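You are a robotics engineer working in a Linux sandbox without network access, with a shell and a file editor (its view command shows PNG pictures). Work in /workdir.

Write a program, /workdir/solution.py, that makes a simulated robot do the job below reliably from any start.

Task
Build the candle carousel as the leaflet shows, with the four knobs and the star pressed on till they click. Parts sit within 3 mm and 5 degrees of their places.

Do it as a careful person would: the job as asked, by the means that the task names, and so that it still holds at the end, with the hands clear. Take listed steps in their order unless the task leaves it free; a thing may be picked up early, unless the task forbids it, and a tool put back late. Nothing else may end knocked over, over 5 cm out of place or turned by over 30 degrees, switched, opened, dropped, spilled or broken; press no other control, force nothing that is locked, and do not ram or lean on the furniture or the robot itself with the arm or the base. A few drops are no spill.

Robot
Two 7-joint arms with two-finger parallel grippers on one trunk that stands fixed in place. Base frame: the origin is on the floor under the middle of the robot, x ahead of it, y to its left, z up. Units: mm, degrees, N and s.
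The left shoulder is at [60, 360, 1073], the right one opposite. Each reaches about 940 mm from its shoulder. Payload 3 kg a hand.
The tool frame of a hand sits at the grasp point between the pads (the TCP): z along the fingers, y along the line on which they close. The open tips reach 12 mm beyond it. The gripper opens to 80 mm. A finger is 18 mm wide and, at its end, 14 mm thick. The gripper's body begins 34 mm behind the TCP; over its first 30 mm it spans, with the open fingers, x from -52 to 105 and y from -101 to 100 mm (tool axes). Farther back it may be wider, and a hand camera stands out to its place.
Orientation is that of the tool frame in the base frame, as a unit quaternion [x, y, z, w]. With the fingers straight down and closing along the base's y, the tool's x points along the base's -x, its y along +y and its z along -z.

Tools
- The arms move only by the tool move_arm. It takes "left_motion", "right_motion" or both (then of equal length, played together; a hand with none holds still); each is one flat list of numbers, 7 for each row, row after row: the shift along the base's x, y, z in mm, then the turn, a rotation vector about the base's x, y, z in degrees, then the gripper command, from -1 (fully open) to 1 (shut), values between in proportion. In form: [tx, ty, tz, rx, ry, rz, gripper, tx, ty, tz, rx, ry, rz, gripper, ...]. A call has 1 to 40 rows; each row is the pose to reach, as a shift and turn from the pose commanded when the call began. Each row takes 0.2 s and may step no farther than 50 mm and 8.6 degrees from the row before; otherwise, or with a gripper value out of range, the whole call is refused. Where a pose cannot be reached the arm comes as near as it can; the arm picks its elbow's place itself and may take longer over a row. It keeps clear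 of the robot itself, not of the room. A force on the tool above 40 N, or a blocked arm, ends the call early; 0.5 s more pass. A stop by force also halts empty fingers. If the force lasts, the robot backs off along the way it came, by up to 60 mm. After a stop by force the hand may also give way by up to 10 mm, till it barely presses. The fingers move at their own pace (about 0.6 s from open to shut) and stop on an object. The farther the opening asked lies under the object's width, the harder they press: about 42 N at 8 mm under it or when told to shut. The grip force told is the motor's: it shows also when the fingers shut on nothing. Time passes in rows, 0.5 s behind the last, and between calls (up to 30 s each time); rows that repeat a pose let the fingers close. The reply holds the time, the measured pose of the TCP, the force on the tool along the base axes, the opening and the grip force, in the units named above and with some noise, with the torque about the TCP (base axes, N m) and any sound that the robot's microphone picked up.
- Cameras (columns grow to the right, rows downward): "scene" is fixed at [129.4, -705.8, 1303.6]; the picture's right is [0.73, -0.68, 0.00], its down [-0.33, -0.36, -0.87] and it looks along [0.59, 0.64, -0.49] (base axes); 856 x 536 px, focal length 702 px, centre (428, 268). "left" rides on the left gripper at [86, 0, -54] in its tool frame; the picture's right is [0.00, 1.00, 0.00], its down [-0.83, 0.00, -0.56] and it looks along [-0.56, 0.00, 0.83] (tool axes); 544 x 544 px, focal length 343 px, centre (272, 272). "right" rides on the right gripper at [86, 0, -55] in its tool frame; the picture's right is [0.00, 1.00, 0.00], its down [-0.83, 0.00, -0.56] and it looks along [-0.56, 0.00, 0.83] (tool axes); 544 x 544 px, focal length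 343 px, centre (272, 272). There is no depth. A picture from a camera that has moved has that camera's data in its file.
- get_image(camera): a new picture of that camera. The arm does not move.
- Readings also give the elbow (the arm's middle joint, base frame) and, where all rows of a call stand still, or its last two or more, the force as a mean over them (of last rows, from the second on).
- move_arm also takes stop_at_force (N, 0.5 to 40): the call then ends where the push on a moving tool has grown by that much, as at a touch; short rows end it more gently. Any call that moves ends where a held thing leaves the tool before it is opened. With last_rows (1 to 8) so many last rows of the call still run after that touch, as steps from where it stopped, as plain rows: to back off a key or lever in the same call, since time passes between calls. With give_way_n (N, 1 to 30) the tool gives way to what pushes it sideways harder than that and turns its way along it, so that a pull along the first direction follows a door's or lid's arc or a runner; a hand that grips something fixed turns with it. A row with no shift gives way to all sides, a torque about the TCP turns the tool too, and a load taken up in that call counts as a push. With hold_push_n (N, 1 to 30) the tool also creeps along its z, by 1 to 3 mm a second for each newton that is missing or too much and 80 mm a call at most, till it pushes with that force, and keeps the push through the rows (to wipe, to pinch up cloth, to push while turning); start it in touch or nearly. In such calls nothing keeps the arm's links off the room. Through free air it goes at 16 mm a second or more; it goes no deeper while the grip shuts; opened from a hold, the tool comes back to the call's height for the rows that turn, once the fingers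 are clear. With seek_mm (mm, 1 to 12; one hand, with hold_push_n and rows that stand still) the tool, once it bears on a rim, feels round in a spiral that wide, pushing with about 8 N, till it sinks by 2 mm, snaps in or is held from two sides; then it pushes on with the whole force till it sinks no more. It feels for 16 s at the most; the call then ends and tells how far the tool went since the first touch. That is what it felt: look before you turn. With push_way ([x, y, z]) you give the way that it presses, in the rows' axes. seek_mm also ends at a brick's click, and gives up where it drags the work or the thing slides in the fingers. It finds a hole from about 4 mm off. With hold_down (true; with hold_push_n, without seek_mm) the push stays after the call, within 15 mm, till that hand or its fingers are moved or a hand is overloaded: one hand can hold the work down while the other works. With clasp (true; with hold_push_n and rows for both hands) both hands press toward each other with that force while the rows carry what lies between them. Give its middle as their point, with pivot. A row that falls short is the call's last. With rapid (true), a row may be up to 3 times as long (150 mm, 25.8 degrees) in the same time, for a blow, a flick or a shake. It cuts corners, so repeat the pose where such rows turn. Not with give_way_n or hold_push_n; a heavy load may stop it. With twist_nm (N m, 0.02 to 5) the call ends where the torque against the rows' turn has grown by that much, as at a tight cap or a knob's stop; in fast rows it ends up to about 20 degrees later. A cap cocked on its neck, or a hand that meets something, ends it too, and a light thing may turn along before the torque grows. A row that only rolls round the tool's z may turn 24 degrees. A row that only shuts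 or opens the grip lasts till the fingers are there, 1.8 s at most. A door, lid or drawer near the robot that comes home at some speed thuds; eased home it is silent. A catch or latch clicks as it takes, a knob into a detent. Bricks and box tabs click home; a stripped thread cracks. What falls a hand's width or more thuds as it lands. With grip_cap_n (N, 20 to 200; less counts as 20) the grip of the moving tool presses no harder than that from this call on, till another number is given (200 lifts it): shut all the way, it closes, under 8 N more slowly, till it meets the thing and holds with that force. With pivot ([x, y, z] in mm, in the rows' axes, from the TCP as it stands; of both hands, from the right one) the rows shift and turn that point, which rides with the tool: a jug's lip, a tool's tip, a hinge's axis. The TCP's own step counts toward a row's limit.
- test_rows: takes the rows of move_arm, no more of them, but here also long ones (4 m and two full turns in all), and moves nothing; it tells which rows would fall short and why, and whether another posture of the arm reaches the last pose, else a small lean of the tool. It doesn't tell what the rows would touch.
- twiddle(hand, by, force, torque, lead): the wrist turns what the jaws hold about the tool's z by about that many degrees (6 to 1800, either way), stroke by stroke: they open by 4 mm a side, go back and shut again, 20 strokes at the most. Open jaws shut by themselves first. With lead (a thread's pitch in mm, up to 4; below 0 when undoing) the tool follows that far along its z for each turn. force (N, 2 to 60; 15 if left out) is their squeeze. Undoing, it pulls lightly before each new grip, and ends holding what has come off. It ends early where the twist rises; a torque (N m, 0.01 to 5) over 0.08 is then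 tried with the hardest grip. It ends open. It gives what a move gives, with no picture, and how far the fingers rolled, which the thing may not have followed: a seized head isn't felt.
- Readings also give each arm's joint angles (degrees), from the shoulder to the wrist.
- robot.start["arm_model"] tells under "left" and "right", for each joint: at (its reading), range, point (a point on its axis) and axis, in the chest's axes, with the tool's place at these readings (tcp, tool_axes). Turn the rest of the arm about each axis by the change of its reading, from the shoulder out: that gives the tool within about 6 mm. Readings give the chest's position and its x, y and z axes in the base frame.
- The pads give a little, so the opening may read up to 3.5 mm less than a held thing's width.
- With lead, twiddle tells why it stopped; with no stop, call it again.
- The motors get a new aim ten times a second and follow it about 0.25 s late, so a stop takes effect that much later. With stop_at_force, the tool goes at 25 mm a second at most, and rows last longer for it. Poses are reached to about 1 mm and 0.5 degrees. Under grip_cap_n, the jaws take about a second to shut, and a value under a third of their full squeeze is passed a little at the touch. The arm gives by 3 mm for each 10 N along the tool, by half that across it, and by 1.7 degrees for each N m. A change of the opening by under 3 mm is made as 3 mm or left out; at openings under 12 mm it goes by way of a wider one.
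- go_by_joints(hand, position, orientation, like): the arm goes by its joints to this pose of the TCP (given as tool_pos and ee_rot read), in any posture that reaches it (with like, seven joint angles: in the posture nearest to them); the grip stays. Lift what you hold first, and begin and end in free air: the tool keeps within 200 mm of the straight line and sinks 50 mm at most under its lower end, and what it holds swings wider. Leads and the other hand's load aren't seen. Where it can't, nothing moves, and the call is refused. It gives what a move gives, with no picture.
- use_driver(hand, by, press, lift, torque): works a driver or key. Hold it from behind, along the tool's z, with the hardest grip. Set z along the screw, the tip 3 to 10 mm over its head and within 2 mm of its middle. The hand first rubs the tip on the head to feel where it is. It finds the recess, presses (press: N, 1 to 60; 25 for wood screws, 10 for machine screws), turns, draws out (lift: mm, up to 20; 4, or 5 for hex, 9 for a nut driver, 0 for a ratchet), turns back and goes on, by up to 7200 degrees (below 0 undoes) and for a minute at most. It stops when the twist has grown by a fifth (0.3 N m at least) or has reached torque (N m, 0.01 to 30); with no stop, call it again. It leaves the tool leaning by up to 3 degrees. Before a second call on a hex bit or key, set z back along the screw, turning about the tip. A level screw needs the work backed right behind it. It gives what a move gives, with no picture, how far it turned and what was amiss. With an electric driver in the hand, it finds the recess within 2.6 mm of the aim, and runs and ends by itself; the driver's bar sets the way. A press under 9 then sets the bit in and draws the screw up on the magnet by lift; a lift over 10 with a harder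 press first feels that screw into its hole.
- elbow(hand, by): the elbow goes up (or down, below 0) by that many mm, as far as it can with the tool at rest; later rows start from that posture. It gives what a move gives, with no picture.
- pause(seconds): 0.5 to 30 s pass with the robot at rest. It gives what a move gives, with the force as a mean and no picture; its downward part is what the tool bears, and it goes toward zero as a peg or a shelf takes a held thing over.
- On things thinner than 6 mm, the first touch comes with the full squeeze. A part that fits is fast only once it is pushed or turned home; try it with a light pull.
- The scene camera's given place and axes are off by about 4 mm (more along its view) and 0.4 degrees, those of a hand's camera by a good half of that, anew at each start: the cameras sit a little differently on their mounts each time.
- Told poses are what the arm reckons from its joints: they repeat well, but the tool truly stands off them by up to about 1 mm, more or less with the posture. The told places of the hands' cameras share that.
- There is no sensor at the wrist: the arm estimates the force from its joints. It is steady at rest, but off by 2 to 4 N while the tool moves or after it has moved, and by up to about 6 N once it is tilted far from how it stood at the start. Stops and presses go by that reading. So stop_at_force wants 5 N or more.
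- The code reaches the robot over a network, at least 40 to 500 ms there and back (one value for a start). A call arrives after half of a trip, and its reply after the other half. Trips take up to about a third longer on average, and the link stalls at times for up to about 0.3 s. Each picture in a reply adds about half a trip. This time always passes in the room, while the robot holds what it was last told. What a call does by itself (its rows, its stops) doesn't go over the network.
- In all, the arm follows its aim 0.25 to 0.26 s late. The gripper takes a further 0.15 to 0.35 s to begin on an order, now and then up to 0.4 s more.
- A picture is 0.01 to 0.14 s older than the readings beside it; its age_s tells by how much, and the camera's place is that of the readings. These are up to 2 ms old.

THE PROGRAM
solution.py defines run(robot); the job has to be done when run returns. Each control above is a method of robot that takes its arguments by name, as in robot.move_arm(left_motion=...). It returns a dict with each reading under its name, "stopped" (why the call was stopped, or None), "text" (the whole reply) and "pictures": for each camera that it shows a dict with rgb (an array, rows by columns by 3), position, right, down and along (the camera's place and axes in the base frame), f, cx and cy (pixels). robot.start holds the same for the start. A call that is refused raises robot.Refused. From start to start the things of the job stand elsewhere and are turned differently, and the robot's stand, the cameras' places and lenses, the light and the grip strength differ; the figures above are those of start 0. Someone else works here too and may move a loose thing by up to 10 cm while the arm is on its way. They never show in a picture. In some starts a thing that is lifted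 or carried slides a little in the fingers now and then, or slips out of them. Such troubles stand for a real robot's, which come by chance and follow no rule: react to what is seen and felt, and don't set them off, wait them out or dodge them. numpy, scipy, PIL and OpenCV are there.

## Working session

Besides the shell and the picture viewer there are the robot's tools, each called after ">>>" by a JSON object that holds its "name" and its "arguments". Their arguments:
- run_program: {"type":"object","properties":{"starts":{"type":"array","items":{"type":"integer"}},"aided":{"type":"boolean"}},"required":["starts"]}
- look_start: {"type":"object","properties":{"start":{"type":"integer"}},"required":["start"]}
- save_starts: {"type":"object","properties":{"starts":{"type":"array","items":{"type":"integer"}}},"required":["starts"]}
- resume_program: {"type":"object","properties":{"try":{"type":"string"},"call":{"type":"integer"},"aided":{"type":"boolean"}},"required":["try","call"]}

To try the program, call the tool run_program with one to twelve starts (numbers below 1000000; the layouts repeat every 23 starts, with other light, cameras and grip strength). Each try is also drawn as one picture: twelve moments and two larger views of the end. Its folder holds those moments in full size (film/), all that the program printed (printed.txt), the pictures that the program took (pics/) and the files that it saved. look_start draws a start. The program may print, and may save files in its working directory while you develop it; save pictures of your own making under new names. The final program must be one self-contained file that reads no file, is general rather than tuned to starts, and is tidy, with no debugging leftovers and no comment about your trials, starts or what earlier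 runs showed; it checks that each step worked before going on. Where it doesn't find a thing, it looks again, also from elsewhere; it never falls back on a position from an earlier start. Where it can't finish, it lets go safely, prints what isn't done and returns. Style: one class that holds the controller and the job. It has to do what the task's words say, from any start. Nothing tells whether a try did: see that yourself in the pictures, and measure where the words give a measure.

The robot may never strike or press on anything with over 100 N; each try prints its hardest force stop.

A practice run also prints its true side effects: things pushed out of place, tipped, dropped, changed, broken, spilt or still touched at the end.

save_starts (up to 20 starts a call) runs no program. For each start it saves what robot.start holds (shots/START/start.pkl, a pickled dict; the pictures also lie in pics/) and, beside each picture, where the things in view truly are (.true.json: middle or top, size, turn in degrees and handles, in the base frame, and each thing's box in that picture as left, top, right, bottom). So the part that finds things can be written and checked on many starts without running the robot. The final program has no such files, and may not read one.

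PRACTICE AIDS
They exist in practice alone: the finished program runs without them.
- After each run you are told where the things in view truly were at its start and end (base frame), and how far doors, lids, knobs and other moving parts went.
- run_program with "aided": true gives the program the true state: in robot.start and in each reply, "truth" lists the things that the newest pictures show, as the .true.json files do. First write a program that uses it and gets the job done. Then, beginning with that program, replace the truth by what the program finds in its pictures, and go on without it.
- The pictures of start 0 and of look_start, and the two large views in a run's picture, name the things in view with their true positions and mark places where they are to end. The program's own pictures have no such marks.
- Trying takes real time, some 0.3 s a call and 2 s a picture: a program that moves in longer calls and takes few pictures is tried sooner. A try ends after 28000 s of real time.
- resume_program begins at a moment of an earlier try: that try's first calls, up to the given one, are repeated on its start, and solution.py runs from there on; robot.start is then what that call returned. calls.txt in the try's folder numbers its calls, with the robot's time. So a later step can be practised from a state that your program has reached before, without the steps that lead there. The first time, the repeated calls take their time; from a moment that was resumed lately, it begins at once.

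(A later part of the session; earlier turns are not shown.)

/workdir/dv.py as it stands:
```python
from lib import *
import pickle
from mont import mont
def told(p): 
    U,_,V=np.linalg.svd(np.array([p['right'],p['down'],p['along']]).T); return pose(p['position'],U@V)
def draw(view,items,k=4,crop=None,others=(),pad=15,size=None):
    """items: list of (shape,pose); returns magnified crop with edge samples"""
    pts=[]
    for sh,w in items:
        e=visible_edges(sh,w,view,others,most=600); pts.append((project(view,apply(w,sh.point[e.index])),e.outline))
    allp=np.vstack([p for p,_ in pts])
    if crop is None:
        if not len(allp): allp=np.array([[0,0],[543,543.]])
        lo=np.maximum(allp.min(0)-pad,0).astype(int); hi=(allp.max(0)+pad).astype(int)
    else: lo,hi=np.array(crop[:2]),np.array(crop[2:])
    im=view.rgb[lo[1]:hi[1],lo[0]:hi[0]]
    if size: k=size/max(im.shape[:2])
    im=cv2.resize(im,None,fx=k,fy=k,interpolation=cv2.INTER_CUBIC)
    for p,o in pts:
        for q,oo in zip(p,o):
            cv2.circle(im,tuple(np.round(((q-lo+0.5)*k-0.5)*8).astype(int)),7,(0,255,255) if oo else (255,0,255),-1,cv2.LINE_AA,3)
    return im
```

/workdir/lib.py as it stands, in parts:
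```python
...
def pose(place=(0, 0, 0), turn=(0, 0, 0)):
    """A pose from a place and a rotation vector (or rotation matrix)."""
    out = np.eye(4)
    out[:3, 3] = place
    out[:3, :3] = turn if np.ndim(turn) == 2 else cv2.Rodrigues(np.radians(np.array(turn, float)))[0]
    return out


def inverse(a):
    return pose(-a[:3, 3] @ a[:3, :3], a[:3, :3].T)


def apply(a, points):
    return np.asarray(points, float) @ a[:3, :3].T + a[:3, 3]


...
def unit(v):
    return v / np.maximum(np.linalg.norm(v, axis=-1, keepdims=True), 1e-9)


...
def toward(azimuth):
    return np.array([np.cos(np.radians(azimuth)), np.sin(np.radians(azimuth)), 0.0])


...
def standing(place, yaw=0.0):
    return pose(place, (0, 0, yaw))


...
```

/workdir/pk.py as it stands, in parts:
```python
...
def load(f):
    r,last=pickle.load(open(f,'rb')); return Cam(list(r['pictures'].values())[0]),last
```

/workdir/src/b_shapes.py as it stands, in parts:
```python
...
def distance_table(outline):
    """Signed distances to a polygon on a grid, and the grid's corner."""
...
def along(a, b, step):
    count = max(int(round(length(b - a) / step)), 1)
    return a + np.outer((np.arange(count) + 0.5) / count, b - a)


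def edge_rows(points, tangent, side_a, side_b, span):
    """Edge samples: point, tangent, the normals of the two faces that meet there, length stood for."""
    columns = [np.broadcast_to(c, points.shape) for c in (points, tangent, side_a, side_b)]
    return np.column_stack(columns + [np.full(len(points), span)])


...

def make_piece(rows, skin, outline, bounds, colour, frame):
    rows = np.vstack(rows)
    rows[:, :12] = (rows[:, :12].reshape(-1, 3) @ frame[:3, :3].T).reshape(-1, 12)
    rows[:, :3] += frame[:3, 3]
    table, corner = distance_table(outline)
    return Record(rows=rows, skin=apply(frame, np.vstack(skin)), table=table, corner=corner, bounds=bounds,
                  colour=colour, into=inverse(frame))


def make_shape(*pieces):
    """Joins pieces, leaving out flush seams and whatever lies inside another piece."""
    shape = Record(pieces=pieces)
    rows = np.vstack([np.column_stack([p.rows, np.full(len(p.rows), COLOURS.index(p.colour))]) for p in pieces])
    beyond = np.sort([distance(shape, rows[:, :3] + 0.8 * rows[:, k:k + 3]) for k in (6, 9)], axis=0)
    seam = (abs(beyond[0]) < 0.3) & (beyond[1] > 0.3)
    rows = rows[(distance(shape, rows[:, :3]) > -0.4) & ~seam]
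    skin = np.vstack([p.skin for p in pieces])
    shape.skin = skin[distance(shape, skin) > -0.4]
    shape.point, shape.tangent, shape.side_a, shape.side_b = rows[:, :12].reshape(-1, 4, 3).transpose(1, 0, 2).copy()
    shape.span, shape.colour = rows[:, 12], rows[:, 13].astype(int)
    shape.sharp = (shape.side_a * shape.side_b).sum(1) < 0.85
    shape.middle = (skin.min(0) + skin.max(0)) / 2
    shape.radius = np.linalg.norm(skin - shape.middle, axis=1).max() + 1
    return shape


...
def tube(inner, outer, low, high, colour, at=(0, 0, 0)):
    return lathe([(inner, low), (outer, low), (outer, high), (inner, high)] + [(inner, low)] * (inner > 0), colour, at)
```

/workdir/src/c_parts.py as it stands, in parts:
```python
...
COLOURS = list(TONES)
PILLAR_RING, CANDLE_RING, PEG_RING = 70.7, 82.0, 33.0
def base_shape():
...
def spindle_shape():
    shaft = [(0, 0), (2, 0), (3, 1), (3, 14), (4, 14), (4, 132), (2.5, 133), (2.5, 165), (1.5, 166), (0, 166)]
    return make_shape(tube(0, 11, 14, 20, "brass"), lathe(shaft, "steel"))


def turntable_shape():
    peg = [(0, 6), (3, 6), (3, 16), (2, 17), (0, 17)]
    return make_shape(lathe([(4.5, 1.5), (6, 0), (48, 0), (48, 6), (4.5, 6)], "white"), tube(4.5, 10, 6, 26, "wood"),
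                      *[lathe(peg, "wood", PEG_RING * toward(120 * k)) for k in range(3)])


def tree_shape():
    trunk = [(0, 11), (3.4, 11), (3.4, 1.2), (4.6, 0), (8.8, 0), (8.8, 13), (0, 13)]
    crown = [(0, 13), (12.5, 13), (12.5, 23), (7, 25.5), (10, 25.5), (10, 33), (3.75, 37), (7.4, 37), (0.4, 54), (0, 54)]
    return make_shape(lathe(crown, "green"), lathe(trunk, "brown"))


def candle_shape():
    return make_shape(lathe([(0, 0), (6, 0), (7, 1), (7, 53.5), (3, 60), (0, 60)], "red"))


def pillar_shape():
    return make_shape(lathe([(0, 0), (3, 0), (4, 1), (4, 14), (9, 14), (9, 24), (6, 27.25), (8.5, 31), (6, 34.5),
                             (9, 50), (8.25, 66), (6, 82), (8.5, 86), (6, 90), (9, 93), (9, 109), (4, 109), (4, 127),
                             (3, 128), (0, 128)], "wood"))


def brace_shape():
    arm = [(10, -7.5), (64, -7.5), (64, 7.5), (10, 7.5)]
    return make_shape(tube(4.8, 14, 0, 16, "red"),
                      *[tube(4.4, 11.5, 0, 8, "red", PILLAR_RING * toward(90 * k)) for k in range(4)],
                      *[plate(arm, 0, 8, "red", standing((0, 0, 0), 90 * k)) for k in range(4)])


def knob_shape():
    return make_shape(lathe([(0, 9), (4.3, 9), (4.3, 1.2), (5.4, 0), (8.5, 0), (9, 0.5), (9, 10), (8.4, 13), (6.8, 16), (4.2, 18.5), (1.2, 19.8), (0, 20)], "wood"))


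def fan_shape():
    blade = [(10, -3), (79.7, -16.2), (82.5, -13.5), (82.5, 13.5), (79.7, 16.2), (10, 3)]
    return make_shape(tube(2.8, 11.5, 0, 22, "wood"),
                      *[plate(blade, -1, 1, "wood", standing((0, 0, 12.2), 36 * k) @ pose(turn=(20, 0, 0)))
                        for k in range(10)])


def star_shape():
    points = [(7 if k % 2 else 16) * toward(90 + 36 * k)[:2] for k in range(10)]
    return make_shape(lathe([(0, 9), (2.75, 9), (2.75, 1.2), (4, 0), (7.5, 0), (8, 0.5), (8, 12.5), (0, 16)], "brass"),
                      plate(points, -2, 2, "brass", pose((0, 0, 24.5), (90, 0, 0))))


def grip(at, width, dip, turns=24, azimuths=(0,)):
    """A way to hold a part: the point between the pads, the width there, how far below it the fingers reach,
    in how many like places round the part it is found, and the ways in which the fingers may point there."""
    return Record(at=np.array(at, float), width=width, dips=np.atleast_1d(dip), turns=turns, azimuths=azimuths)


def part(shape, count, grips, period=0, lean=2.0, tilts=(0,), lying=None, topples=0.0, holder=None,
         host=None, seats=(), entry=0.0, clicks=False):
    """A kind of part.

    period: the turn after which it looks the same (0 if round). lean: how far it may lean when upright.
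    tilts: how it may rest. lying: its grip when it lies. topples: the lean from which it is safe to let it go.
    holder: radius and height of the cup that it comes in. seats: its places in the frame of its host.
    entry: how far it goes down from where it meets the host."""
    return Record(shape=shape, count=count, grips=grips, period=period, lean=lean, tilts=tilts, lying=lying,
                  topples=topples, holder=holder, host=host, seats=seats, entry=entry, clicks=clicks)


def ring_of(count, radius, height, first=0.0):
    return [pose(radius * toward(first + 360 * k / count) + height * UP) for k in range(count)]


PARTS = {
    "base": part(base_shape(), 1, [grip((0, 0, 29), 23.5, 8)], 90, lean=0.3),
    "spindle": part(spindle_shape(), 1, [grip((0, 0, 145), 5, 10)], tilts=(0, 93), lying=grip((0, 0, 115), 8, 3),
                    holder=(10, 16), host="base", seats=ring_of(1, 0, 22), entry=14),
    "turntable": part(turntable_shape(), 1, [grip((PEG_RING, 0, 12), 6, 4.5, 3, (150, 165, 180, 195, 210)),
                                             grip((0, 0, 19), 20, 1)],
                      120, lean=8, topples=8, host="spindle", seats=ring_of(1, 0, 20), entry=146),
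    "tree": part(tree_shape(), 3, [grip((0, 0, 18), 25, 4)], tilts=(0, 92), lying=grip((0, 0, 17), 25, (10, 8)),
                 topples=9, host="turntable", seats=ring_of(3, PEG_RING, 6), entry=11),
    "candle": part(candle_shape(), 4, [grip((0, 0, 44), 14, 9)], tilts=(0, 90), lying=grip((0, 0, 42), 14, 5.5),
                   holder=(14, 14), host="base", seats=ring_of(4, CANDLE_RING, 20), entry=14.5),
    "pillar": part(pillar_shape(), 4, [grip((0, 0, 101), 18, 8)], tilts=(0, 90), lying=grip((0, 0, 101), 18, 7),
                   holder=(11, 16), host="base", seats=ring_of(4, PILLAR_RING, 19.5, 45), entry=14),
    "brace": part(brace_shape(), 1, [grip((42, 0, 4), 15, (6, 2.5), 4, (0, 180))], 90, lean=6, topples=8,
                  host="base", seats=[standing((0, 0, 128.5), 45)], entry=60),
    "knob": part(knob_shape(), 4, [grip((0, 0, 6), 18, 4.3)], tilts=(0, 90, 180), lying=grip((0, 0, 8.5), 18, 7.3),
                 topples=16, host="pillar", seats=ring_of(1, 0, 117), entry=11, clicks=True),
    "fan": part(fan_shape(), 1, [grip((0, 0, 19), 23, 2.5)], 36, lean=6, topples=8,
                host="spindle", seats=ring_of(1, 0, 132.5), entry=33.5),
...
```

```bash
cd /workdir; cat src/f_room.py; cat ds.py t8.py build.py
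```

```text
# ---------------------------------------------------------------- the table as a map of heights

MAP_LOW, MAP_STEP, MAP_SIZE = np.array([400.0, -780.0]), 1.5, np.array([500, 1100])


def cells(points):
    """Row and column in the map."""
    index = np.clip(np.round((points[..., :2] - MAP_LOW) / MAP_STEP).astype(np.int32), 0, MAP_SIZE - 1)
    return index[..., 1], index[..., 0]


def disc(radius):
    return cv2.getStructuringElement(cv2.MORPH_ELLIPSE, (2 * int(radius / MAP_STEP) + 1,) * 2)


def depth_in(mask):
    return cv2.distanceTransform(mask.astype(np.uint8), cv2.DIST_L2, 5) * MAP_STEP


def read_table(views):
    """The heights of mats, risers and leaflet, the bare parts of the mats, and the area that the mats span."""
    def level(colour, height):
        return (colour_volume(views, (), colour, (*MAP_LOW, height), (*MAP_SIZE, 1), MAP_STEP)[0] > 0.5).astype(np.uint8)

    blue = cv2.morphologyEx(level("blue", TABLE + MAT), cv2.MORPH_OPEN, disc(4))
    outlines = cv2.findContours(cv2.morphologyEx(blue, cv2.MORPH_CLOSE, disc(16)), cv2.RETR_EXTERNAL, cv2.CHAIN_APPROX_SIMPLE)[0]
    corners = [np.round(cv2.boxPoints(cv2.minAreaRect(outline))).astype(np.int32)
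               for outline in outlines if cv2.contourArea(outline) * MAP_STEP ** 2 > 15000]
    mats, span = np.zeros_like(blue), np.zeros_like(blue)
    if corners:
        cv2.fillPoly(mats, corners, 1)
        cv2.fillConvexPoly(span, cv2.convexHull(np.vstack(corners)), 1)
    risers = cv2.morphologyEx(level("table", TABLE + 2 * MAT) * (depth_in(mats) > 6), cv2.MORPH_OPEN, disc(3))
    floor = TABLE + MAT * (mats + cv2.dilate(risers, disc(2)))

    white = cv2.morphologyEx(level("white", TABLE + 2), cv2.MORPH_OPEN, disc(4))
    white[:, :cells(np.array([860.0, 0.0]))[1]] = 0
    behind = np.cumsum(np.maximum.accumulate(cv2.dilate(white, np.ones((21, 3), np.uint8)), axis=1), axis=1)
    leaflet = TABLE + np.minimum(2.2 * MAP_STEP * behind, 210)
    return Record(floor=np.maximum(floor, leaflet).astype(np.float32), bare=blue > 0, span=span > 0)


def height_map(floor, placed):
    """The floor with (shape, pose) pairs on it. What overhangs counts as solid down to the floor."""
    top = floor.copy()
    for shape, where in placed:
        points = apply(where, np.vstack([shape.skin, shape.point]))
        np.maximum.at(top, cells(points), points[:, 2].astype(np.float32))
    return cv2.morphologyEx(top, cv2.MORPH_CLOSE, disc(4.5))


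# ---------------------------------------------------------------- room and reach for the hand

def frustum(near, far, step):
    """Points on a block between two rectangles (x from, x to, y from, y to, z), without its far face."""
    near, far, points = np.array(near, float), np.array(far, float), []
    for share in np.linspace(0, 1, int(abs(far[4] - near[4]) / step) + 2):
        x0, x1, y0, y1, z = near + share * (far - near)
        xs, ys = (np.linspace(a, b, int((b - a) / step) + 2) for a, b in ((x0, x1), (y0, y1)))
        points += [(x, y, z) for x in xs for y in ys if not share or x in (xs[0], xs[-1]) or y in (ys[0], ys[-1])]
    return np.array(points)


@lru_cache(None)
def hand_points(opening):
    """Points on the fingers, the gripper's body, its camera and the wrist, in the tool frame."""
    finger = np.vstack([frustum((-10, 10, 0, 14, 12), (-10, 10, 0, 15, -7), 4),
                        frustum((-10, 10, 7, 15, -7), (-11, 11, 7, 27, -33), 5)]) + (0, opening / 2, 0)
    wrist = [(*radius * toward(a)[:2], z) for z, radius in zip(range(-100, -260, -14), [46] * 4 + [60] * 8)
             for a in range(0, 360, 12)]
    return np.vstack([finger, finger * (1, -1, 1), wrist,
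                      frustum((-22, 22, -101, 101, -33), (-33, 33, -103, 103, -100), 7),
                      frustum((-53, -22, -16, 16, -45), (-53, -22, -16, 16, -90), 6),
                      frustum((70, 90, -22, 22, -43), (70, 106, -22, 22, -58), 6),
                      frustum((26, 106, -22, 22, -58), (26, 100, -22, 22, -90), 7)]).astype(np.float32)


def spread(tools, points):
    """The points at each of many poses."""
    tools = np.asarray(tools, np.float32)
    return points.astype(np.float32) @ tools[:, :3, :3].transpose(0, 2, 1) + tools[:, None, :3, 3]


def side_room(top, tools, points):
    """For each tool pose, the gap between the points and whatever stands higher than they do."""
    world = spread(tools, points)
    rows, columns = cells(world)
    above = (world[..., 2] - top[rows, columns]).min(1) > 0.6
    first_row, first_column = max(rows.min() - 15, 0), max(columns.min() - 15, 0)
    crop = top[first_row:rows.max() + 15, first_column:columns.max() + 15]
    gaps = np.array([depth_in(crop <= level) for level in np.arange(TABLE + 1, crop.max() + 4, 3.0)])
    layers = np.clip(np.ceil((world[..., 2] - TABLE - 1) / 3).astype(np.int32), 0, len(gaps) - 1)
    return above * np.minimum(gaps[layers, rows - first_row, columns - first_column].min(1) - 1, 30)


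def hand_turn(azimuth, tilt):
    """The fingers point along the azimuth, tilted from straight down; above 0 the camera is underneath."""
    return pose(turn=(0, 0, azimuth)) @ pose(turn=(0, -tilt, 0)) @ DOWN


def wrist_of(shoulder, tools):
    """For tool poses: how far the wrist is from the shoulder, and how far the hand is twisted outward."""
    x, z, place = tools[..., :3, 0], tools[..., :3, 2], tools[..., :3, 3] - shoulder
    flange = place - 207 * z
    stretch = np.linalg.norm(flange - 88 * unit(flange - (flange * z).sum(-1, keepdims=True) * z), axis=-1)
    level = x + x[..., 2:] / (1 - z[..., 2:]) * (z - UP)
    twist = np.degrees(np.arctan2(-level[..., 1], -level[..., 0]) - np.arctan2(flange[..., 1], flange[..., 0]))
    return stretch, wrap(-np.sign(shoulder[1]) * twist - 45) + 45


def strain(shoulder, tools):
    """How awkward tool poses are for an arm: 0 at ease, infinite out of its reach."""
    stretch, twist = wrist_of(shoulder, tools)
    outward = (tools[..., :2, 2] * unit(tools[..., :2, 3] - shoulder[:2])).sum(-1)
    cost = (np.maximum(stretch - 675, 0) / 20) ** 2 + (np.maximum(abs(twist - 20) - 30, 0) / 110) ** 2
    return np.where((stretch < 712) & (abs(twist - 45) < 152) & (outward < 0.68), cost, np.inf)


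def between(a, b, step, turn_step=7.5):
    """Poses on the straight way from a to b, without a."""
    turn = turn_of(b[:3, :3] @ a[:3, :3].T)
    count = int(max(length(b[:3, 3] - a[:3, 3]) / step, length(turn) / turn_step)) + 1
    return [pose(a[:3, 3] + share * (b[:3, 3] - a[:3, 3]), pose(turn=share * turn)[:3, :3] @ a[:3, :3])
            for share in np.arange(1, count + 1) / count]


def swept(shoulder, a, b):
    """Poses from a to b that twist the hand the way round that the wrist allows."""
    leans = [swing(-UP, end[:3, 2]) for end in (a, b)]
    first, last = (heading(-(pose(turn=-lean) @ end)[:3, 0]) for lean, end in zip(leans, (a, b)))
    twist = -np.sign(shoulder[1]) * (wrist_of(shoulder, b)[1] - wrist_of(shoulder, a)[1])
    twist += wrap(last - first - twist)
    count = int(max(length(b[:3, 3] - a[:3, 3]) / 30, (abs(twist) + length(leans[1] - leans[0])) / 7.5)) + 1
    return [pose(a[:3, 3] + share * (b[:3, 3] - a[:3, 3]), leans[0] + share * (leans[1] - leans[0]))
            @ hand_turn(first + share * twist, 0) for share in np.linspace(0, 1, count + 1)]


def lifts(top, tools, points, margin=14.0):
    """How far each tool pose has to rise for the points to pass over everything."""
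    world = spread(tools, points)
    return np.maximum((cv2.dilate(top, disc(margin + 4))[cells(world)] - world[..., 2]).max(1) + margin, 0)


def route(shoulder, top, a, b, points):
    """A way from a to b that first rises, then sinks, and passes over everything."""
    tools = np.array(swept(shoulder, a, b))
    need = ndimage.maximum_filter1d(lifts(top, tools, points), 3) + tools[:, 2, 3]
    tools[:, 2, 3] = np.minimum(np.maximum.accumulate(need), np.maximum.accumulate(need[::-1])[::-1])
    stops = [a, tools[0], *tools, tools[-1], b]
    return [tool for here, there in zip(stops, stops[1:]) for tool in between(here, there, 36, 8.0)]


def grasp_styles(kind, where):
    """The ways to hold a part as it rests: the tool in the part's frame, and the turns of the part that suit it too."""
    this, up = PARTS[kind], where[2, :3]
    if up[2] > 0.7:
        ways = [(hold, pose(hold.at), hold.turns, hold.azimuths, False) for hold in this.grips]
    elif up[2] < -0.7:
        ways = [(this.lying, pose(this.lying.at, (180, 0, 0)), 24, (0,), True)]
    else:
        across = unit(np.cross(up, UP))
        frame = pose(this.lying.at, np.column_stack([UP, across, np.cross(UP, across)]))
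        ways = [(this.lying, frame, 1, (0, 180), True)]
    styles = []
    for hold, frame, turns, azimuths, end_on in ways:
        for azimuth, tilt, dip in product(azimuths, TILTS, hold.dips):
            turn = hand_turn(azimuth, tilt)
            rise = 12 * abs(turn[2, 2]) + 10 * abs(turn[2, 0]) - dip
            grasp = frame @ shifted(turn, rise * (turn[:3, 2] / turn[2, 2] if end_on else UP))
            for gap in (8.0, 4.5):
                opening = int(max(hold.width + 2 * gap, 14))
                if distance(this.shape, apply(grasp, hand_points(opening))).min() > 0.7:
                    styles.append(Record(grasp=grasp, width=hold.width, opening=opening, turns=turns_about(turns),
                                         cost=(abs(tilt) / 30) ** 2 + (gap < 8) + 0.3 * (hold.dips[0] - dip)))
    return styles


TILTS = (-45, -32, -20, -10, 0, 10, 18, 25, 30, 34)


@lru_cache(None)
def turns_about(count):
    return np.array([standing((0, 0, 0), 360 * k / count) for k in range(count)])
from dv import *
def toolpose(l,h): return pose(l[h+'_tool_pos'],Rotation.from_quat(l[h+'_ee_rot']).as_matrix())
def dataset(s):
    D=pickle.load(open(f'runs/006_start{s}/data.pkl','rb')); d=D['start']; V=[]; M={}; w={}; B={}
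    for h in('left','right'):
        M[h]=camera_mount([e['pic'] for e in D['S'] if e['h']==h and e['tag']=='survey']); w[h]=d['pictures'][h]['position']-(toolpose(d,h)@CAMERA)[:3,3]
    for e in D['S']:
        h=e['h']
        if h=='scene': continue
        T=shifted(told(e['pic']),-w[h])@inverse(CAMERA)
        v=make_view(e['pic'],T@M[h],T,e['last'][h+'_grip_width']); v.h=h; v.tag=e['tag']; v.w=e['last'][h+'_grip_width']; V.append(v)
    for h in M:
        B[h]=colour_balance([v for v in V if v.h==h and v.tag=='survey'])
        for v in V:
            if v.h==h: add_colours(v,B[h])
    return Record(V=V,M=M,w=w,B=B,truth=d['truth'],S=[v for v in V if v.tag=='survey'])
NAMES={'carousel base':'base','steel spindle':'spindle','white turntable':'turntable','fir tree':'tree','turned pillar':'pillar','red cross brace':'brace','little red candle':'candle','fan wheel':'fan','pillar knob':'knob'}
STARTS=(1,2,4,5,8,11,19,22)
PAL=dict(red=(255,0,0),green=(0,200,0),white=(255,255,255),wood=(255,150,255),brass=(255,255,0),brown=(120,60,0),blue=(0,0,255),table=(0,130,130),steel=(100,100,100))
def classim(v):
    im=sum(v.colours[COLOURS.index(c)][...,None]*np.array(p) for c,p in PAL.items())
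    return (np.clip(im,0,255)*(0.4+0.6*v.free[...,None])).astype(np.uint8)
from ds import *
import time,sys
ims=[]
for s in map(int,sys.argv[1:]):
  D=dataset(s); known=[]; out={}; G=read_table(D.S)
  for kind in ('base','turntable','fan','brace','spindle','pillar','candle','tree','star','knob'):
    t=time.time(); P=PARTS[kind]; tl=P.tilts if kind in('tree','star','knob') else (0,)
    r=find(kind,tl,D.S,known,G.floor,(500,-560,739),(960,680,760),P.count)
    txt=''
    for i,x in enumerate(r):
        m=apply(x.pose,P.shape.middle); T=[t for t in D.truth if NAMES.get(t['name'])==kind]
        e=min(((m-t['centre'],t['tilt']) for t in T),key=lambda e:length(e[0])) if T else (m,-1)
        txt+=(' || ' if i==P.count else ' ')+f"[{x.trust-x.share:.2f} {x.share:.2f} {','.join(f'{c:.0f}' for c in e[0])} t{angle(x.pose[:3,2],UP):.0f}/{e[1]}]"
    if kind in('star','knob','spindle','pillar') or len(r)!=P.count: print(s,kind,round(time.time()-t,1),txt,flush=True)
    known+=[(P.shape,x.pose) for x in r[:P.count]]; out[kind]=[x.pose for x in r[:P.count]]
    if P.holder: known+=[(make_shape(tube(0,*P.holder[:1],0,P.holder[1],'wood')),pose((*x.pose[:2,3],748))) for x in r[:P.count]]
  top=height_map(G.floor,known); pickle.dump((out,G),open(f'v/found{s}.pkl','wb'))
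  im=cv2.applyColorMap((np.clip((top-735)/200,0,1)**.5*255).astype(np.uint8),cv2.COLORMAP_TURBO); im[~G.span]//=2
  tb=colour_volume(D.S,(),'table',(*MAP_LOW,740),(*MAP_SIZE,1),MAP_STEP)[0]; im[cv2.Canny((tb>.4).astype(np.uint8)*255,50,100)>0]=255
  ims.append(im[120:1000,50:480].transpose(1,0,2)[::-1,::-1,::-1].copy())
mont(ims,f'v/m{sys.argv[1]}.png',2)
import glob
def text(skip=()): return ''.join(open(f).read() for f in sorted(glob.glob('/workdir/src/*.py')) if not any(k in f for k in skip))
if __name__=='__main__':
    t=text(); open('/workdir/lib.py','w').write(t)
```

View /workdir/start0/pics/000_scene.png

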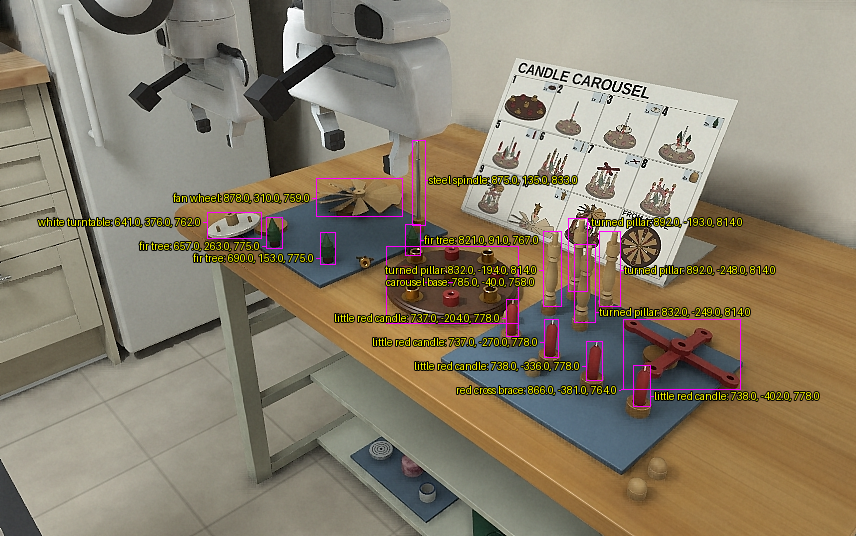

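```bash
cd /workdir; cat solution.py; cat dv.py t4.py dev.py mont.py; ls; ls runs runs/005_start0
```

```text
import sys; sys.path.insert(0,'/workdir')
from dev import *
def run(robot):
    d=Dev(robot); S=[]
    B=[t for t in robot.start['truth'] if t['name']=='carousel base'][0]['centre']
    def snap(h,tag):
        r=d.snap(h); S.append(dict(tag=tag,h=h,pic=r['pictures'][h],truth=r['truth'],last={k:v for k,v in d.last.items() if k not in('pictures','truth')}))
    d.goto('left',[560,400,1000],ori(0,0)); d.goto('right',[560,-400,1000],ori(0,0))
    for h,s in(('left',1),('right',-1)):
        for p,az in(((580,s*420+B[1]),0),((720,s*420+B[1]),-s*15),((730,s*170+B[1]),0),((580,s*130+B[1]),s*10)):
            d.goto(h,[*p,990],ori(az,0)); snap(h,'survey')
        for dx,dy,z,az,t,g in((-60,s*50,880,-s*25,5,0),(-20,s*70,870,-s*70,10,0.6),(-80,0,850,0,15,-1)):
            d.goto(h,[B[0]+dx,B[1]+dy,970],ori(az,t),g=g) if False else None
            d.goto(h,[min(B[0]+dx,740),B[1]+dy*.5,z+20],ori(az,t),g=g,hold=3); snap(h,'base')
        d.goto(h,[580,B[1]+s*60,990],ori(0,0)); d.goto(h,[500,s*450,1050])
    snap('scene','survey')
    pickle.dump(dict(S=S,start=dict(robot.start)),open('data.pkl','wb'))
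from lib import *
import pickle
from mont import mont
def told(p): 
    U,_,V=np.linalg.svd(np.array([p['right'],p['down'],p['along']]).T); return pose(p['position'],U@V)
def draw(view,items,k=4,crop=None,others=(),pad=15,size=None):
    """items: list of (shape,pose); returns magnified crop with edge samples"""
    pts=[]
    for sh,w in items:
        e=visible_edges(sh,w,view,others,most=600); pts.append((project(view,apply(w,sh.point[e.index])),e.outline))
    allp=np.vstack([p for p,_ in pts])
    if crop is None:
        if not len(allp): allp=np.array([[0,0],[543,543.]])
        lo=np.maximum(allp.min(0)-pad,0).astype(int); hi=(allp.max(0)+pad).astype(int)
    else: lo,hi=np.array(crop[:2]),np.array(crop[2:])
    im=view.rgb[lo[1]:hi[1],lo[0]:hi[0]]
    if size: k=size/max(im.shape[:2])
    im=cv2.resize(im,None,fx=k,fy=k,interpolation=cv2.INTER_CUBIC)
    for p,o in pts:
        for q,oo in zip(p,o):
            cv2.circle(im,tuple(np.round(((q-lo+0.5)*k-0.5)*8).astype(int)),7,(0,255,255) if oo else (255,0,255),-1,cv2.LINE_AA,3)
    return im
from ds import *
import json
d=pickle.load(open('shots/0/start.pkl','rb'))
M={h:camera_mount([d['pictures'][h]]) for h in('left','right')}
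w={h:d['pictures'][h]['position']-(toolpose(d,h)@CAMERA)[:3,3] for h in M}
def view(f):
    r,l=pickle.load(open(f,'rb')); h=list(r['pictures'])[0]; p=r['pictures'][h]
    T=shifted(told(p),-w[h])@inverse(CAMERA); v=make_view(p,T@M[h],T,l[h+'_grip_width']); v.l=l; return v
def v3(n,h):
    p=json.load(open(f'runs/003_start0/pics/{n}_{h}.json')); p['rgb']=cv2.imread(f'runs/003_start0/pics/{n}_{h}.png')[...,::-1].copy()
    T=shifted(told(p),-w[h])@inverse(CAMERA); return make_view(p,T@M[h],T,80)
def held(n,h):
    out=[]
    for k in('own','side','under'):
        v=view(f'runs/005_start0/{n}_{k}.pkl'); T=toolpose(v.l,h) if k!='own' else v.tool
        if k!='own': v.blockers.append((fingers(round(v.l[h+'_grip_width'])),T))
        v.T=T; out.append(v)
    return out
def crop(v,c,r=40,size=480):
    p=project(v,c); R=int(r*v.f/apply(v.into,c)[2])
    im=cv2.getRectSubPix(v.rgb,(2*R,2*R),(float(p[0]),float(p[1]))); im=(255*(im/255.)**.7).astype(np.uint8)
    return cv2.resize(im,(size,size),interpolation=cv2.INTER_CUBIC)
import numpy as np, pickle
from scipy.spatial.transform import Rotation as Rot
D=Rot.from_quat([0,1,0,0])
def ori(az,tilt,up=False):
    """fingers point along azimuth az (deg) leaning tilt from straight down; up: camera on the far/upper side"""
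    R=Rot.from_euler('z',az,degrees=True)*Rot.from_euler('y',-tilt,degrees=True)*D
    return R*Rot.from_euler('z',180,degrees=True) if up else R
class Dev:
    def __init__(s,robot):
        s.r=robot; s.last=dict(robot.start); s.g={'left':-1,'right':-1}
        s.cmd={h:s.pose(h) for h in s.g}
    def pose(s,h): return np.array(s.last[h+'_tool_pos']), Rot.from_quat(s.last[h+'_ee_rot'])
    def brief(s,h,tag=''):
        r=s.last
        ex=[k for k in r if not any(k.endswith(e) for e in('tool_pos','ee_rot','_force','torque','width','angles','elbow',"z of",'position','axes')) and k not in('stopped','text','time_s','truth','pictures')]
        print(tag,h,'t',r['time_s'],r[h+'_tool_pos'],'F',r[h+'_force'],'w',r[h+'_grip_width'],r[h+'_finger_force'],'stop',r['stopped'],{k:r[k] for k in ex})
    def goto(s,h,p=None,R=None,g=None,step=40,hold=0,rv=None,**kw):
        p0,R0=s.cmd[h]
        if p is None:p=p0
        if R is None:R=R0
        if g is not None:s.g[h]=g
        d=np.array(p,float)-p0
        if rv is None: rv=np.degrees((R*R0.inv()).as_rotvec())
        n=int(max(np.ceil(np.linalg.norm(d)/step),np.ceil(np.linalg.norm(rv)/8),1))
        rows=[]
        for i in range(1,n+1+hold): k=min(i/n,1); rows+=list(d*k)+list(np.array(rv)*k)+[s.g[h]]
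        r=s.r.move_arm(**{h+'_motion':[float(x) for x in rows]},**kw)
        s.last=r
        s.cmd[h]=(np.array(p,float),R)
        if r['stopped'] or kw or np.linalg.norm(s.pose(h)[0]-p)>3: s.cmd[h]=s.pose(h)
        return r
    def roll(s,h,deg):
        p0,R0=s.cmd[h]; z=R0.apply([0,0,1])
        s.goto(h,R=R0*Rot.from_euler('z',deg,degrees=True),rv=z*deg)
    def snap(s,h,name=None):
        r=s.r.get_image(camera=h)
        if name: pickle.dump((r,{k:v for k,v in s.last.items() if k!='pictures'}),open(name+'.pkl','wb'))
        return r
import sys
from PIL import Image, ImageDraw
def mont(files,out,cols=3,crop=None,scale=1,labels=True):
    ims=[]
    for f in files:
        im=Image.open(f).convert('RGB') if isinstance(f,str) else Image.fromarray(f)
        if crop: im=im.crop(crop)
        if scale!=1: im=im.resize((int(im.width*scale),int(im.height*scale)),Image.LANCZOS)
        if labels and isinstance(f,str): ImageDraw.Draw(im).text((3,3),'/'.join(f.split('/')[-3:]),fill=(255,255,0))
        ims.append(im)
    w=max(i.width for i in ims);h=max(i.height for i in ims)
    rows=(len(ims)+cols-1)//cols
    W=Image.new('RGB',(w*min(cols,len(ims)),h*rows))
    for j,i in enumerate(ims): W.paste(i,((j%cols)*w,(j//cols)*h))
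    W.save(out)
if __name__=='__main__':
    import argparse
    a=argparse.ArgumentParser();a.add_argument('f',nargs='+');a.add_argument('-o',default='v/m.png');a.add_argument('-c',type=int,default=3);a.add_argument('-s',type=float,default=1);a.add_argument('-x')
    a=a.parse_args()
    mont(a.f,a.o,a.c,tuple(map(int,a.x.split(','))) if a.x else None,a.s)
__pycache__
build.py
cam.py
dev.py
ds.py
dv.py
lib.py
mont.py
pics
pk.py
prm.py
rect.py
runs
shots
solution.py
src
start0
t1.py
t10.py
t11.py
t12.py
t13.py
t14.py
t2.py
t3.py
t4.py
t5.py
t6.py
t7.py
t8.py
t9.py
tab.py
v
runs:
003_start0
004_start0
005_start0
006_start1
006_start11
006_start19
006_start2
006_start22
006_start4
006_start5
006_start8

runs/005_start0:
brace_own.pkl
brace_side.pkl
brace_under.pkl
calls.txt
candle_own.pkl
candle_side.pkl
candle_under.pkl
fan_own.pkl
fan_side.pkl
fan_under.pkl
film
film.png
knob_own.pkl
knob_side.pkl
knob_under.pkl
log.txt
pics
pillar_own.pkl
pillar_side.pkl
pillar_under.pkl
printed.txt
solution.py
spindle_own.pkl
spindle_side.pkl
spindle_under.pkl
star_own.pkl
star_side.pkl
star_under.pkl
tree_own.pkl
tree_side.pkl
tree_under.pkl
turn_own.pkl
turn_side.pkl
turn_under.pkl
```

```bash
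cd /workdir; cp -r src src_ctx2; python - <<'EOF'
import re
def sub(f,a,b,n=1):
    t=open(f).read(); assert t.count(a)>=1,(f,a); open(f,'w').write(t.replace(a,b) if n==0 else t.replace(a,b,n))
# shapes: moved pieces, joined shapes
f='src/b_shapes.py'
t=open(f).read()
i=t.index('def make_piece'); j=t.index('def make_shape')
t=t[:i]+'''def make_piece(rows, skin, outline, bounds, colour, frame):
    table, corner = distance_table(outline)
    return moved(Record(rows=np.vstack(rows), skin=np.vstack(skin), table=table, corner=corner, bounds=bounds,
                        colour=colour, into=np.eye(4)), frame)


def moved(piece, frame):
    rows = piece.rows.copy()
    rows[:, :12] = (rows[:, :12].reshape(-1, 3) @ frame[:3, :3].T).reshape(-1, 12)
    rows[:, :3] += frame[:3, 3]
    return Record(**dict(vars(piece), rows=rows, skin=apply(frame, piece.skin), into=piece.into @ inverse(frame)))


'''+t[j:]
t=t.rstrip('\n')+'\n'
open(f,'w').write(t)
f='src/c_parts.py'
t=open(f).read()
i=t.index('def grip('); j=t.index('@lru_cache(None)\ndef fingers')
t=t[:i]+'''def grip(at, width, dip, turns=24, azimuths=(0,)):
    """A way to hold a part: the point between the pads, the width there, how far below it the fingers reach,
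    in how many like places round the part it is found, and the ways in which the fingers may point there."""
    return Record(at=np.array(at, float), width=width, dips=np.atleast_1d(dip), turns=turns, azimuths=azimuths)


def part(shape, grips, host, seats, entry, period=0, lean=2.0, tilts=(0,), lying=None, topples=None, holder=None,
         yaws=24, clicks=False):
    """A kind of part.

    host: the kind that it goes on. seats: its places on the base (for trees, on the turntable).
    entry: how far it goes down from where it meets the host. yaws: in how many turns it may sit there.
    period: the turn after which it looks the same (0 if round). lean: how far it may lean when upright.
    tilts: how it may rest. lying: its grip when it lies. topples: the lean up to which it rights itself.
    holder: the cup that it comes in."""
    return Record(shape=shape, grips=grips, host=host, seats=seats, entry=entry, period=period, lean=lean, tilts=tilts,
                  lying=lying, topples=topples, holder=holder, yaws=yaws, clicks=clicks)


def ring_of(count, radius, height, first=0.0):
    return [pose(radius * toward(first + 360 * k / count) + height * UP) for k in range(count)]


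def holder_shape(radius, height, bore):
    return make_shape(tube(bore, radius, -2, height - 2, "table"))


PARTS = {
    "base": part(base_shape(), [grip((0, 0, 29), 23.5, 8, 4, (0, 22, 45, 67))], None, [np.eye(4)], 0, 90, lean=0.3),
    "spindle": part(spindle_shape(), [grip((0, 0, 145), 5, 10)], "base", ring_of(1, 0, 22), 14,
                    tilts=(0, 93), lying=grip((0, 0, 115), 8, 3), holder=holder_shape(10, 16, 3.5)),
    "turntable": part(turntable_shape(), [grip((PEG_RING, 0, 12), 6, 4.5, 3, (150, 165, 180, 195, 210))],
                      "spindle", ring_of(1, 0, 42), 146, 120, lean=8, topples=0),
    "tree": part(tree_shape(), [grip((0, 0, 18), 25, 4)], "turntable", ring_of(3, PEG_RING, 6), 11,
                 tilts=(0, 92), lying=grip((0, 0, 17), 25, (10, 7, 3.5)), topples=8),
    "candle": part(candle_shape(), [grip((0, 0, 44), 14, 9)], "base", ring_of(4, CANDLE_RING, 20), 14.5,
                   tilts=(0, 90), lying=grip((0, 0, 42), 14, 5.5), topples=0, holder=holder_shape(14, 14, 7.5)),
    "pillar": part(pillar_shape(), [grip((0, 0, 101), 18, 8)], "base", ring_of(4, PILLAR_RING, 19.5, 45), 14,
                   tilts=(0, 90), lying=grip((0, 0, 101), 18, 7), holder=holder_shape(11, 16, 4.5)),
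    "brace": part(brace_shape(), [grip((42, 0, 4), 15, (6, 2.5), 4, (0, 180))], "pillar", [standing((0, 0, 128.5), 45)], 60,
                  90, lean=6, topples=0, yaws=4),
    "knob": part(knob_shape(), [grip((0, 0, 6), 18, 4.3)], "brace", ring_of(4, PILLAR_RING, 136.5, 45), 11,
                 tilts=(0, 90, 135, 180), lying=grip((0, 0, 8.5), 18, (7.3, 5)), topples=16, clicks=True),
    "fan": part(fan_shape(), [grip((0, 0, 19), 23, 2.5, 10, (0, 18))], "spindle", ring_of(1, 0, 154.5), 33.5,
                36, lean=6, topples=0),
    "star": part(star_shape(), [grip((0, 0, 25), 4, 8, 2)], "fan", ring_of(1, 0, 176.5), 11.5,
                 180, tilts=(0, 101), lying=grip((0, 0, 9), 18.8, (7.5, 6)), topples=16, clicks=True),
}

DOWN = pose(turn=(0, 180, 0))
CAMERA = pose((85.7, 0, -54), (0, -34.24, 0)) @ pose(turn=(0, 0, 90))


def pad_edges(opening):
    """The straight edges of both finger pads that the hand's camera sees, in the tool frame."""
    rows = []
    for side in (1, -1):
        for a, b, out in (((8.7, 9, 10.0), (8.7, 3, 10.0), UP), ((10.16, 9.3, -5), (10.16, 9.3, 7), (0, side, 0)),
                          ((6, 7.98, -6.46), (-7, 7.98, -6.46), (0, side, 0)),
                          ((-8.7, 9.5, -5.33), (-8.7, 3, -5.33), (-1, 0, 0))):
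            a, b = (np.add(end, (0, opening / 2, 0)) * (1, side, 1) for end in (a, b))
            eye, out = unit(CAMERA[:3, 3] - a), 0.1 * np.array(out)
            rows.append(edge_rows(along(a, b, 0.7), unit(b - a), out + eye, out - eye, 0.7))
    rows = np.vstack(rows)
    return Record(pieces=(), point=rows[:, :3], tangent=rows[:, 3:6], side_a=rows[:, 6:9], side_b=rows[:, 9:12],
                  span=rows[:, 12], colour=np.full(len(rows), COLOURS.index("dark")), sharp=np.ones(len(rows), bool))


'''+t[j:]
open(f,'w').write(t)
EOF
python - <<'EOF'
import pickle
d=pickle.load(open('/workdir/shots/0/start.pkl','rb'))
print(d.keys()); print(d['arm_model']['left'].keys()); print(d['arm_model']['left']['range'],d['arm_model']['left']['point'][:2])
D=pickle.load(open('/workdir/runs/006_start1/data.pkl','rb'))
print(D['S'][3]['last']); print(D['start']['truth'][:3]); print({k:v for k,v in D['S'][3]['pic'].items() if k!='rgb'})
for t in D['start']['truth']: print(t['name'],t['centre'],t['size'],t.get('tilt'))
EOF
cat runs/005_start0/log.txt | head -40
```

```text
dict_keys(['stopped', 'text', 'time_s', 'left_tool_pos', 'left_ee_rot', 'left_force', 'left_ft_torque', 'left_grip_width', 'left_finger_force', 'left_joint angles', 'left_elbow', 'right_tool_pos', 'right_ee_rot', 'right_force', 'right_ft_torque', 'right_grip_width', 'right_finger_force', 'right_joint angles', 'right_elbow', 'chest position', 'chest axes', 'pictures', 'arm_model'])
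dict_keys(['at', 'range', 'point', 'axis', 'slides', 'tcp', 'tool_axes'])
[[-164.0, 164.0], [-99.0, 99.0], [-164.0, 164.0], [6.0, 174.0], [-164.0, 164.0], [-33.0, 179.0], [-209.0, 119.0]] [[60.0, 360.0, 0.0], [60.0, 360.0, 0.0]]
{'stopped': None, 'text': "time_s: 10.5\nleft_tool_pos: [580.5, 55.4, 989.9]\nleft_ee_rot: [-0.088, 0.996, 0.0, 0.002]\nleft_force: [0.0, -0.7, -0.1]\nleft_ft_torque: [-0.07, -0.04, 0.06]\nleft_grip_width: 80.1\nleft_finger_force: 0.1\nleft_joint angles: [37.3, 14.2, -7.3, 112.4, 2.1, 53.3, 39.0]\nleft_elbow: [191.0, 273.0, 1359.0]\nright_tool_pos: [559.8, -400.2, 1000.5]\nright_ee_rot: [0.0, 1.0, 0.0, 0.0]\nright_force: [-2.0, -0.2, 0.4]\nright_ft_torque: [-0.15, -0.16, -0.01]\nright_grip_width: 80.1\nright_finger_force: 0.0\nright_joint angles: [-6.1, -2.7, 1.5, 133.0, 0.1, 49.7, -4.7]\nright_elbow: [127.0, -365.1, 1393.1]\nleft joints allow a turn about the tool's z of: [250.0, -80.0]\nchest position: [-0.2, -0.1, 1073.0]\nchest axes: [[1.0, 0.0, 0.0001], [0.0, 1.0, 0.0], [-0.0001, 0.0, 1.0]]", 'time_s': 10.5, 'left_tool_pos': [580.5, 55.4, 989.9], 'left_ee_rot': [-0.088, 0.996, 0.0, 0.002], 'left_force': [0.0, -0.7, -0.1], 'left_ft_torque': [-0.07, -0.04, 0.06], 'left_grip_width': 80.1, 'left_finger_force': 0.1, 'left_joint angles': [37.3, 14.2, -7.3, 112.4, 2.1, 53.3, 39.0], 'left_elbow': [191.0, 273.0, 1359.0], 'right_tool_pos': [559.8, -400.2, 1000.5], 'right_ee_rot': [0.0, 1.0, 0.0, 0.0], 'right_force': [-2.0, -0.2, 0.4], 'right_ft_torque': [-0.15, -0.16, -0.01], 'right_grip_width': 80.1, 'right_finger_force': 0.0, 'right_joint angles': [-6.1, -2.7, 1.5, 133.0, 0.1, 49.7, -4.7], 'right_elbow': [127.0, -365.1, 1393.1], "left joints allow a turn about the tool's z of": [250.0, -80.0], 'chest position': [-0.2, -0.1, 1073.0], 'chest axes': [[1.0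, 0.0, 0.0001], [0.0, 1.0, 0.0], [-0.0001, 0.0, 1.0]]}
[{'name': 'carousel base', 'centre': [711.0, -75.0, 758.0], 'size': [202.0, 202.0, 36.0], 'yaw': -90.0, 'tilt': 0, 'foot_top_z': [740.0, 776.0]}, {'name': 'steel spindle', 'centre': [833.0, 90.0, 833.0], 'size': [22.0, 22.0, 166.0], 'yaw': -88.0, 'tilt': 0, 'foot_top_z': [750.0, 916.0]}, {'name': 'white turntable', 'centre': [601.0, 253.0, 767.0], 'size': [96.0, 96.0, 26.0], 'yaw': 100.0, 'tilt': 13, 'foot_top_z': [742.0, 791.0]}]
{'position': array([ 496.1,   41.8, 1043.7]), 'right': array([-1.749e-01,  9.846e-01, -4.000e-04]), 'down': array([0.8134, 0.1447, 0.5635]), 'along': array([ 0.5548,  0.0982, -0.8261]), 'f': 343.1, 'cx': 272.0, 'cy': 272.0, 'age_s': 0.106}
carousel base [711.0, -75.0, 758.0] [202.0, 202.0, 36.0] 0
steel spindle [833.0, 90.0, 833.0] [22.0, 22.0, 166.0] 0
white turntable [601.0, 253.0, 767.0] [96.0, 96.0, 26.0] 13
fir tree [667.0, 166.0, 775.0] [25.0, 25.0, 54.0] 0
fir tree [535.0, 65.0, 752.0] [25.0, 25.0, 54.0] 90
fir tree [792.0, 106.0, 775.0] [25.0, 25.0, 54.0] 0
turned pillar [835.0, -260.0, 814.0] [18.0, 18.0, 128.0] 0
turned pillar [835.0, -315.0, 814.0] [18.0, 18.0, 128.0] 0
turned pillar [775.0, -260.0, 814.0] [18.0, 18.0, 128.0] 0
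turned pillar [775.0, -315.0, 814.0] [18.0, 18.0, 128.0] 0
red cross brace [827.0, -458.0, 762.0] [164.0, 164.0, 16.0] 7
little red candle [680.0, -270.0, 778.0] [14.0, 14.0, 60.0] 0
little red candle [680.0, -336.0, 778.0] [14.0, 14.0, 60.0] 0
little red candle [680.0, -402.0, 778.0] [14.0, 14.0, 60.0] 0
little red candle [680.0, -468.0, 778.0] [14.0, 14.0, 60.0] 0
fan wheel [839.0, 297.0, 759.0] [166.0, 165.0, 22.0] 1
viewer right t 5.5 [560.3, 33.3, 971.1] F [-2.2, 2.8, -1.3] w 80.0 0.0 stop None {}
tree left t 13.4 [657.2, 263.1, 782.3] F [0.5, 1.3, 0.8] w 19.5 42.3 stop None {'left_mean force': [0.43, 1.37, 0.72], 'right_mean force': [0.06, 2.59, -1.75]}
star left t 50.8 [722.8, 100.3, 760.6] F [1.2, -0.3, 1.3] w 23.4 41.6 stop None {'left_mean force': [1.38, -0.34, 1.28], 'right_mean force': [-1.88, 3.51, -2.02]}
turn left t 91.7 [637.8, 377.7, 779.4] F [0.8, -0.5, 4.0] w 19.8 41.6 stop None {'left_mean force': [0.95, -0.78, 3.24], 'right_mean force': [0.13, 1.79, -2.55]}
fan left t 129.9 [879.3, 310.1, 776.0] F [3.5, -0.7, 8.8] w 22.7 42.3 stop None {'left_mean force': [2.92, -0.76, 8.97], 'right_mean force': [-0.07, 3.37, -1.12]}
spindle left t 172.4 [876.5, 134.5, 861.7] F [-2.2, -0.7, 18.8] w 7.4 41.7 stop None {'left_mean force': [-2.04, -0.64, 18.63], 'right_mean force': [0.2, 3.57, -1.03]}
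viewer left t 210.1 [559.6, -34.1, 971.5] F [0.8, 0.0, 2.0] w 43.8 0.0 stop None {}
knob right t 218.3 [675.6, -467.1, 759.6] F [-1.9, 1.8, 9.4] w 17.6 42.2 stop None {'left_mean force': [0.69, -2.43, 2.35], 'right_mean force': [-1.54, 1.37, 9.15]}
candle right t 255.1 [737.8, -336.1, 791.6] F [0.4, -1.1, -1.1] w 14.1 41.5 stop None {'left_mean force': [2.63, -2.82, 1.09], 'right_mean force': [0.53, -0.71, -0.91]}
pillar right t 292.6 [831.7, -249.1, 852.2] F [0.0, -1.2, -0.9] w 17.6 41.8 stop None {'left_mean force': [1.42, -2.22, 2.97], 'right_mean force': [-0.01, -1.18, -0.88]}
brace right t 330.9 [867.2, -381.4, 771.8] F [-0.2, 0.5, 5.0] w 34.6 41.1 stop None {'left_mean force': [1.99, -1.66, 1.84], 'right_mean force': [-0.82, 0.24, 4.8]}
```

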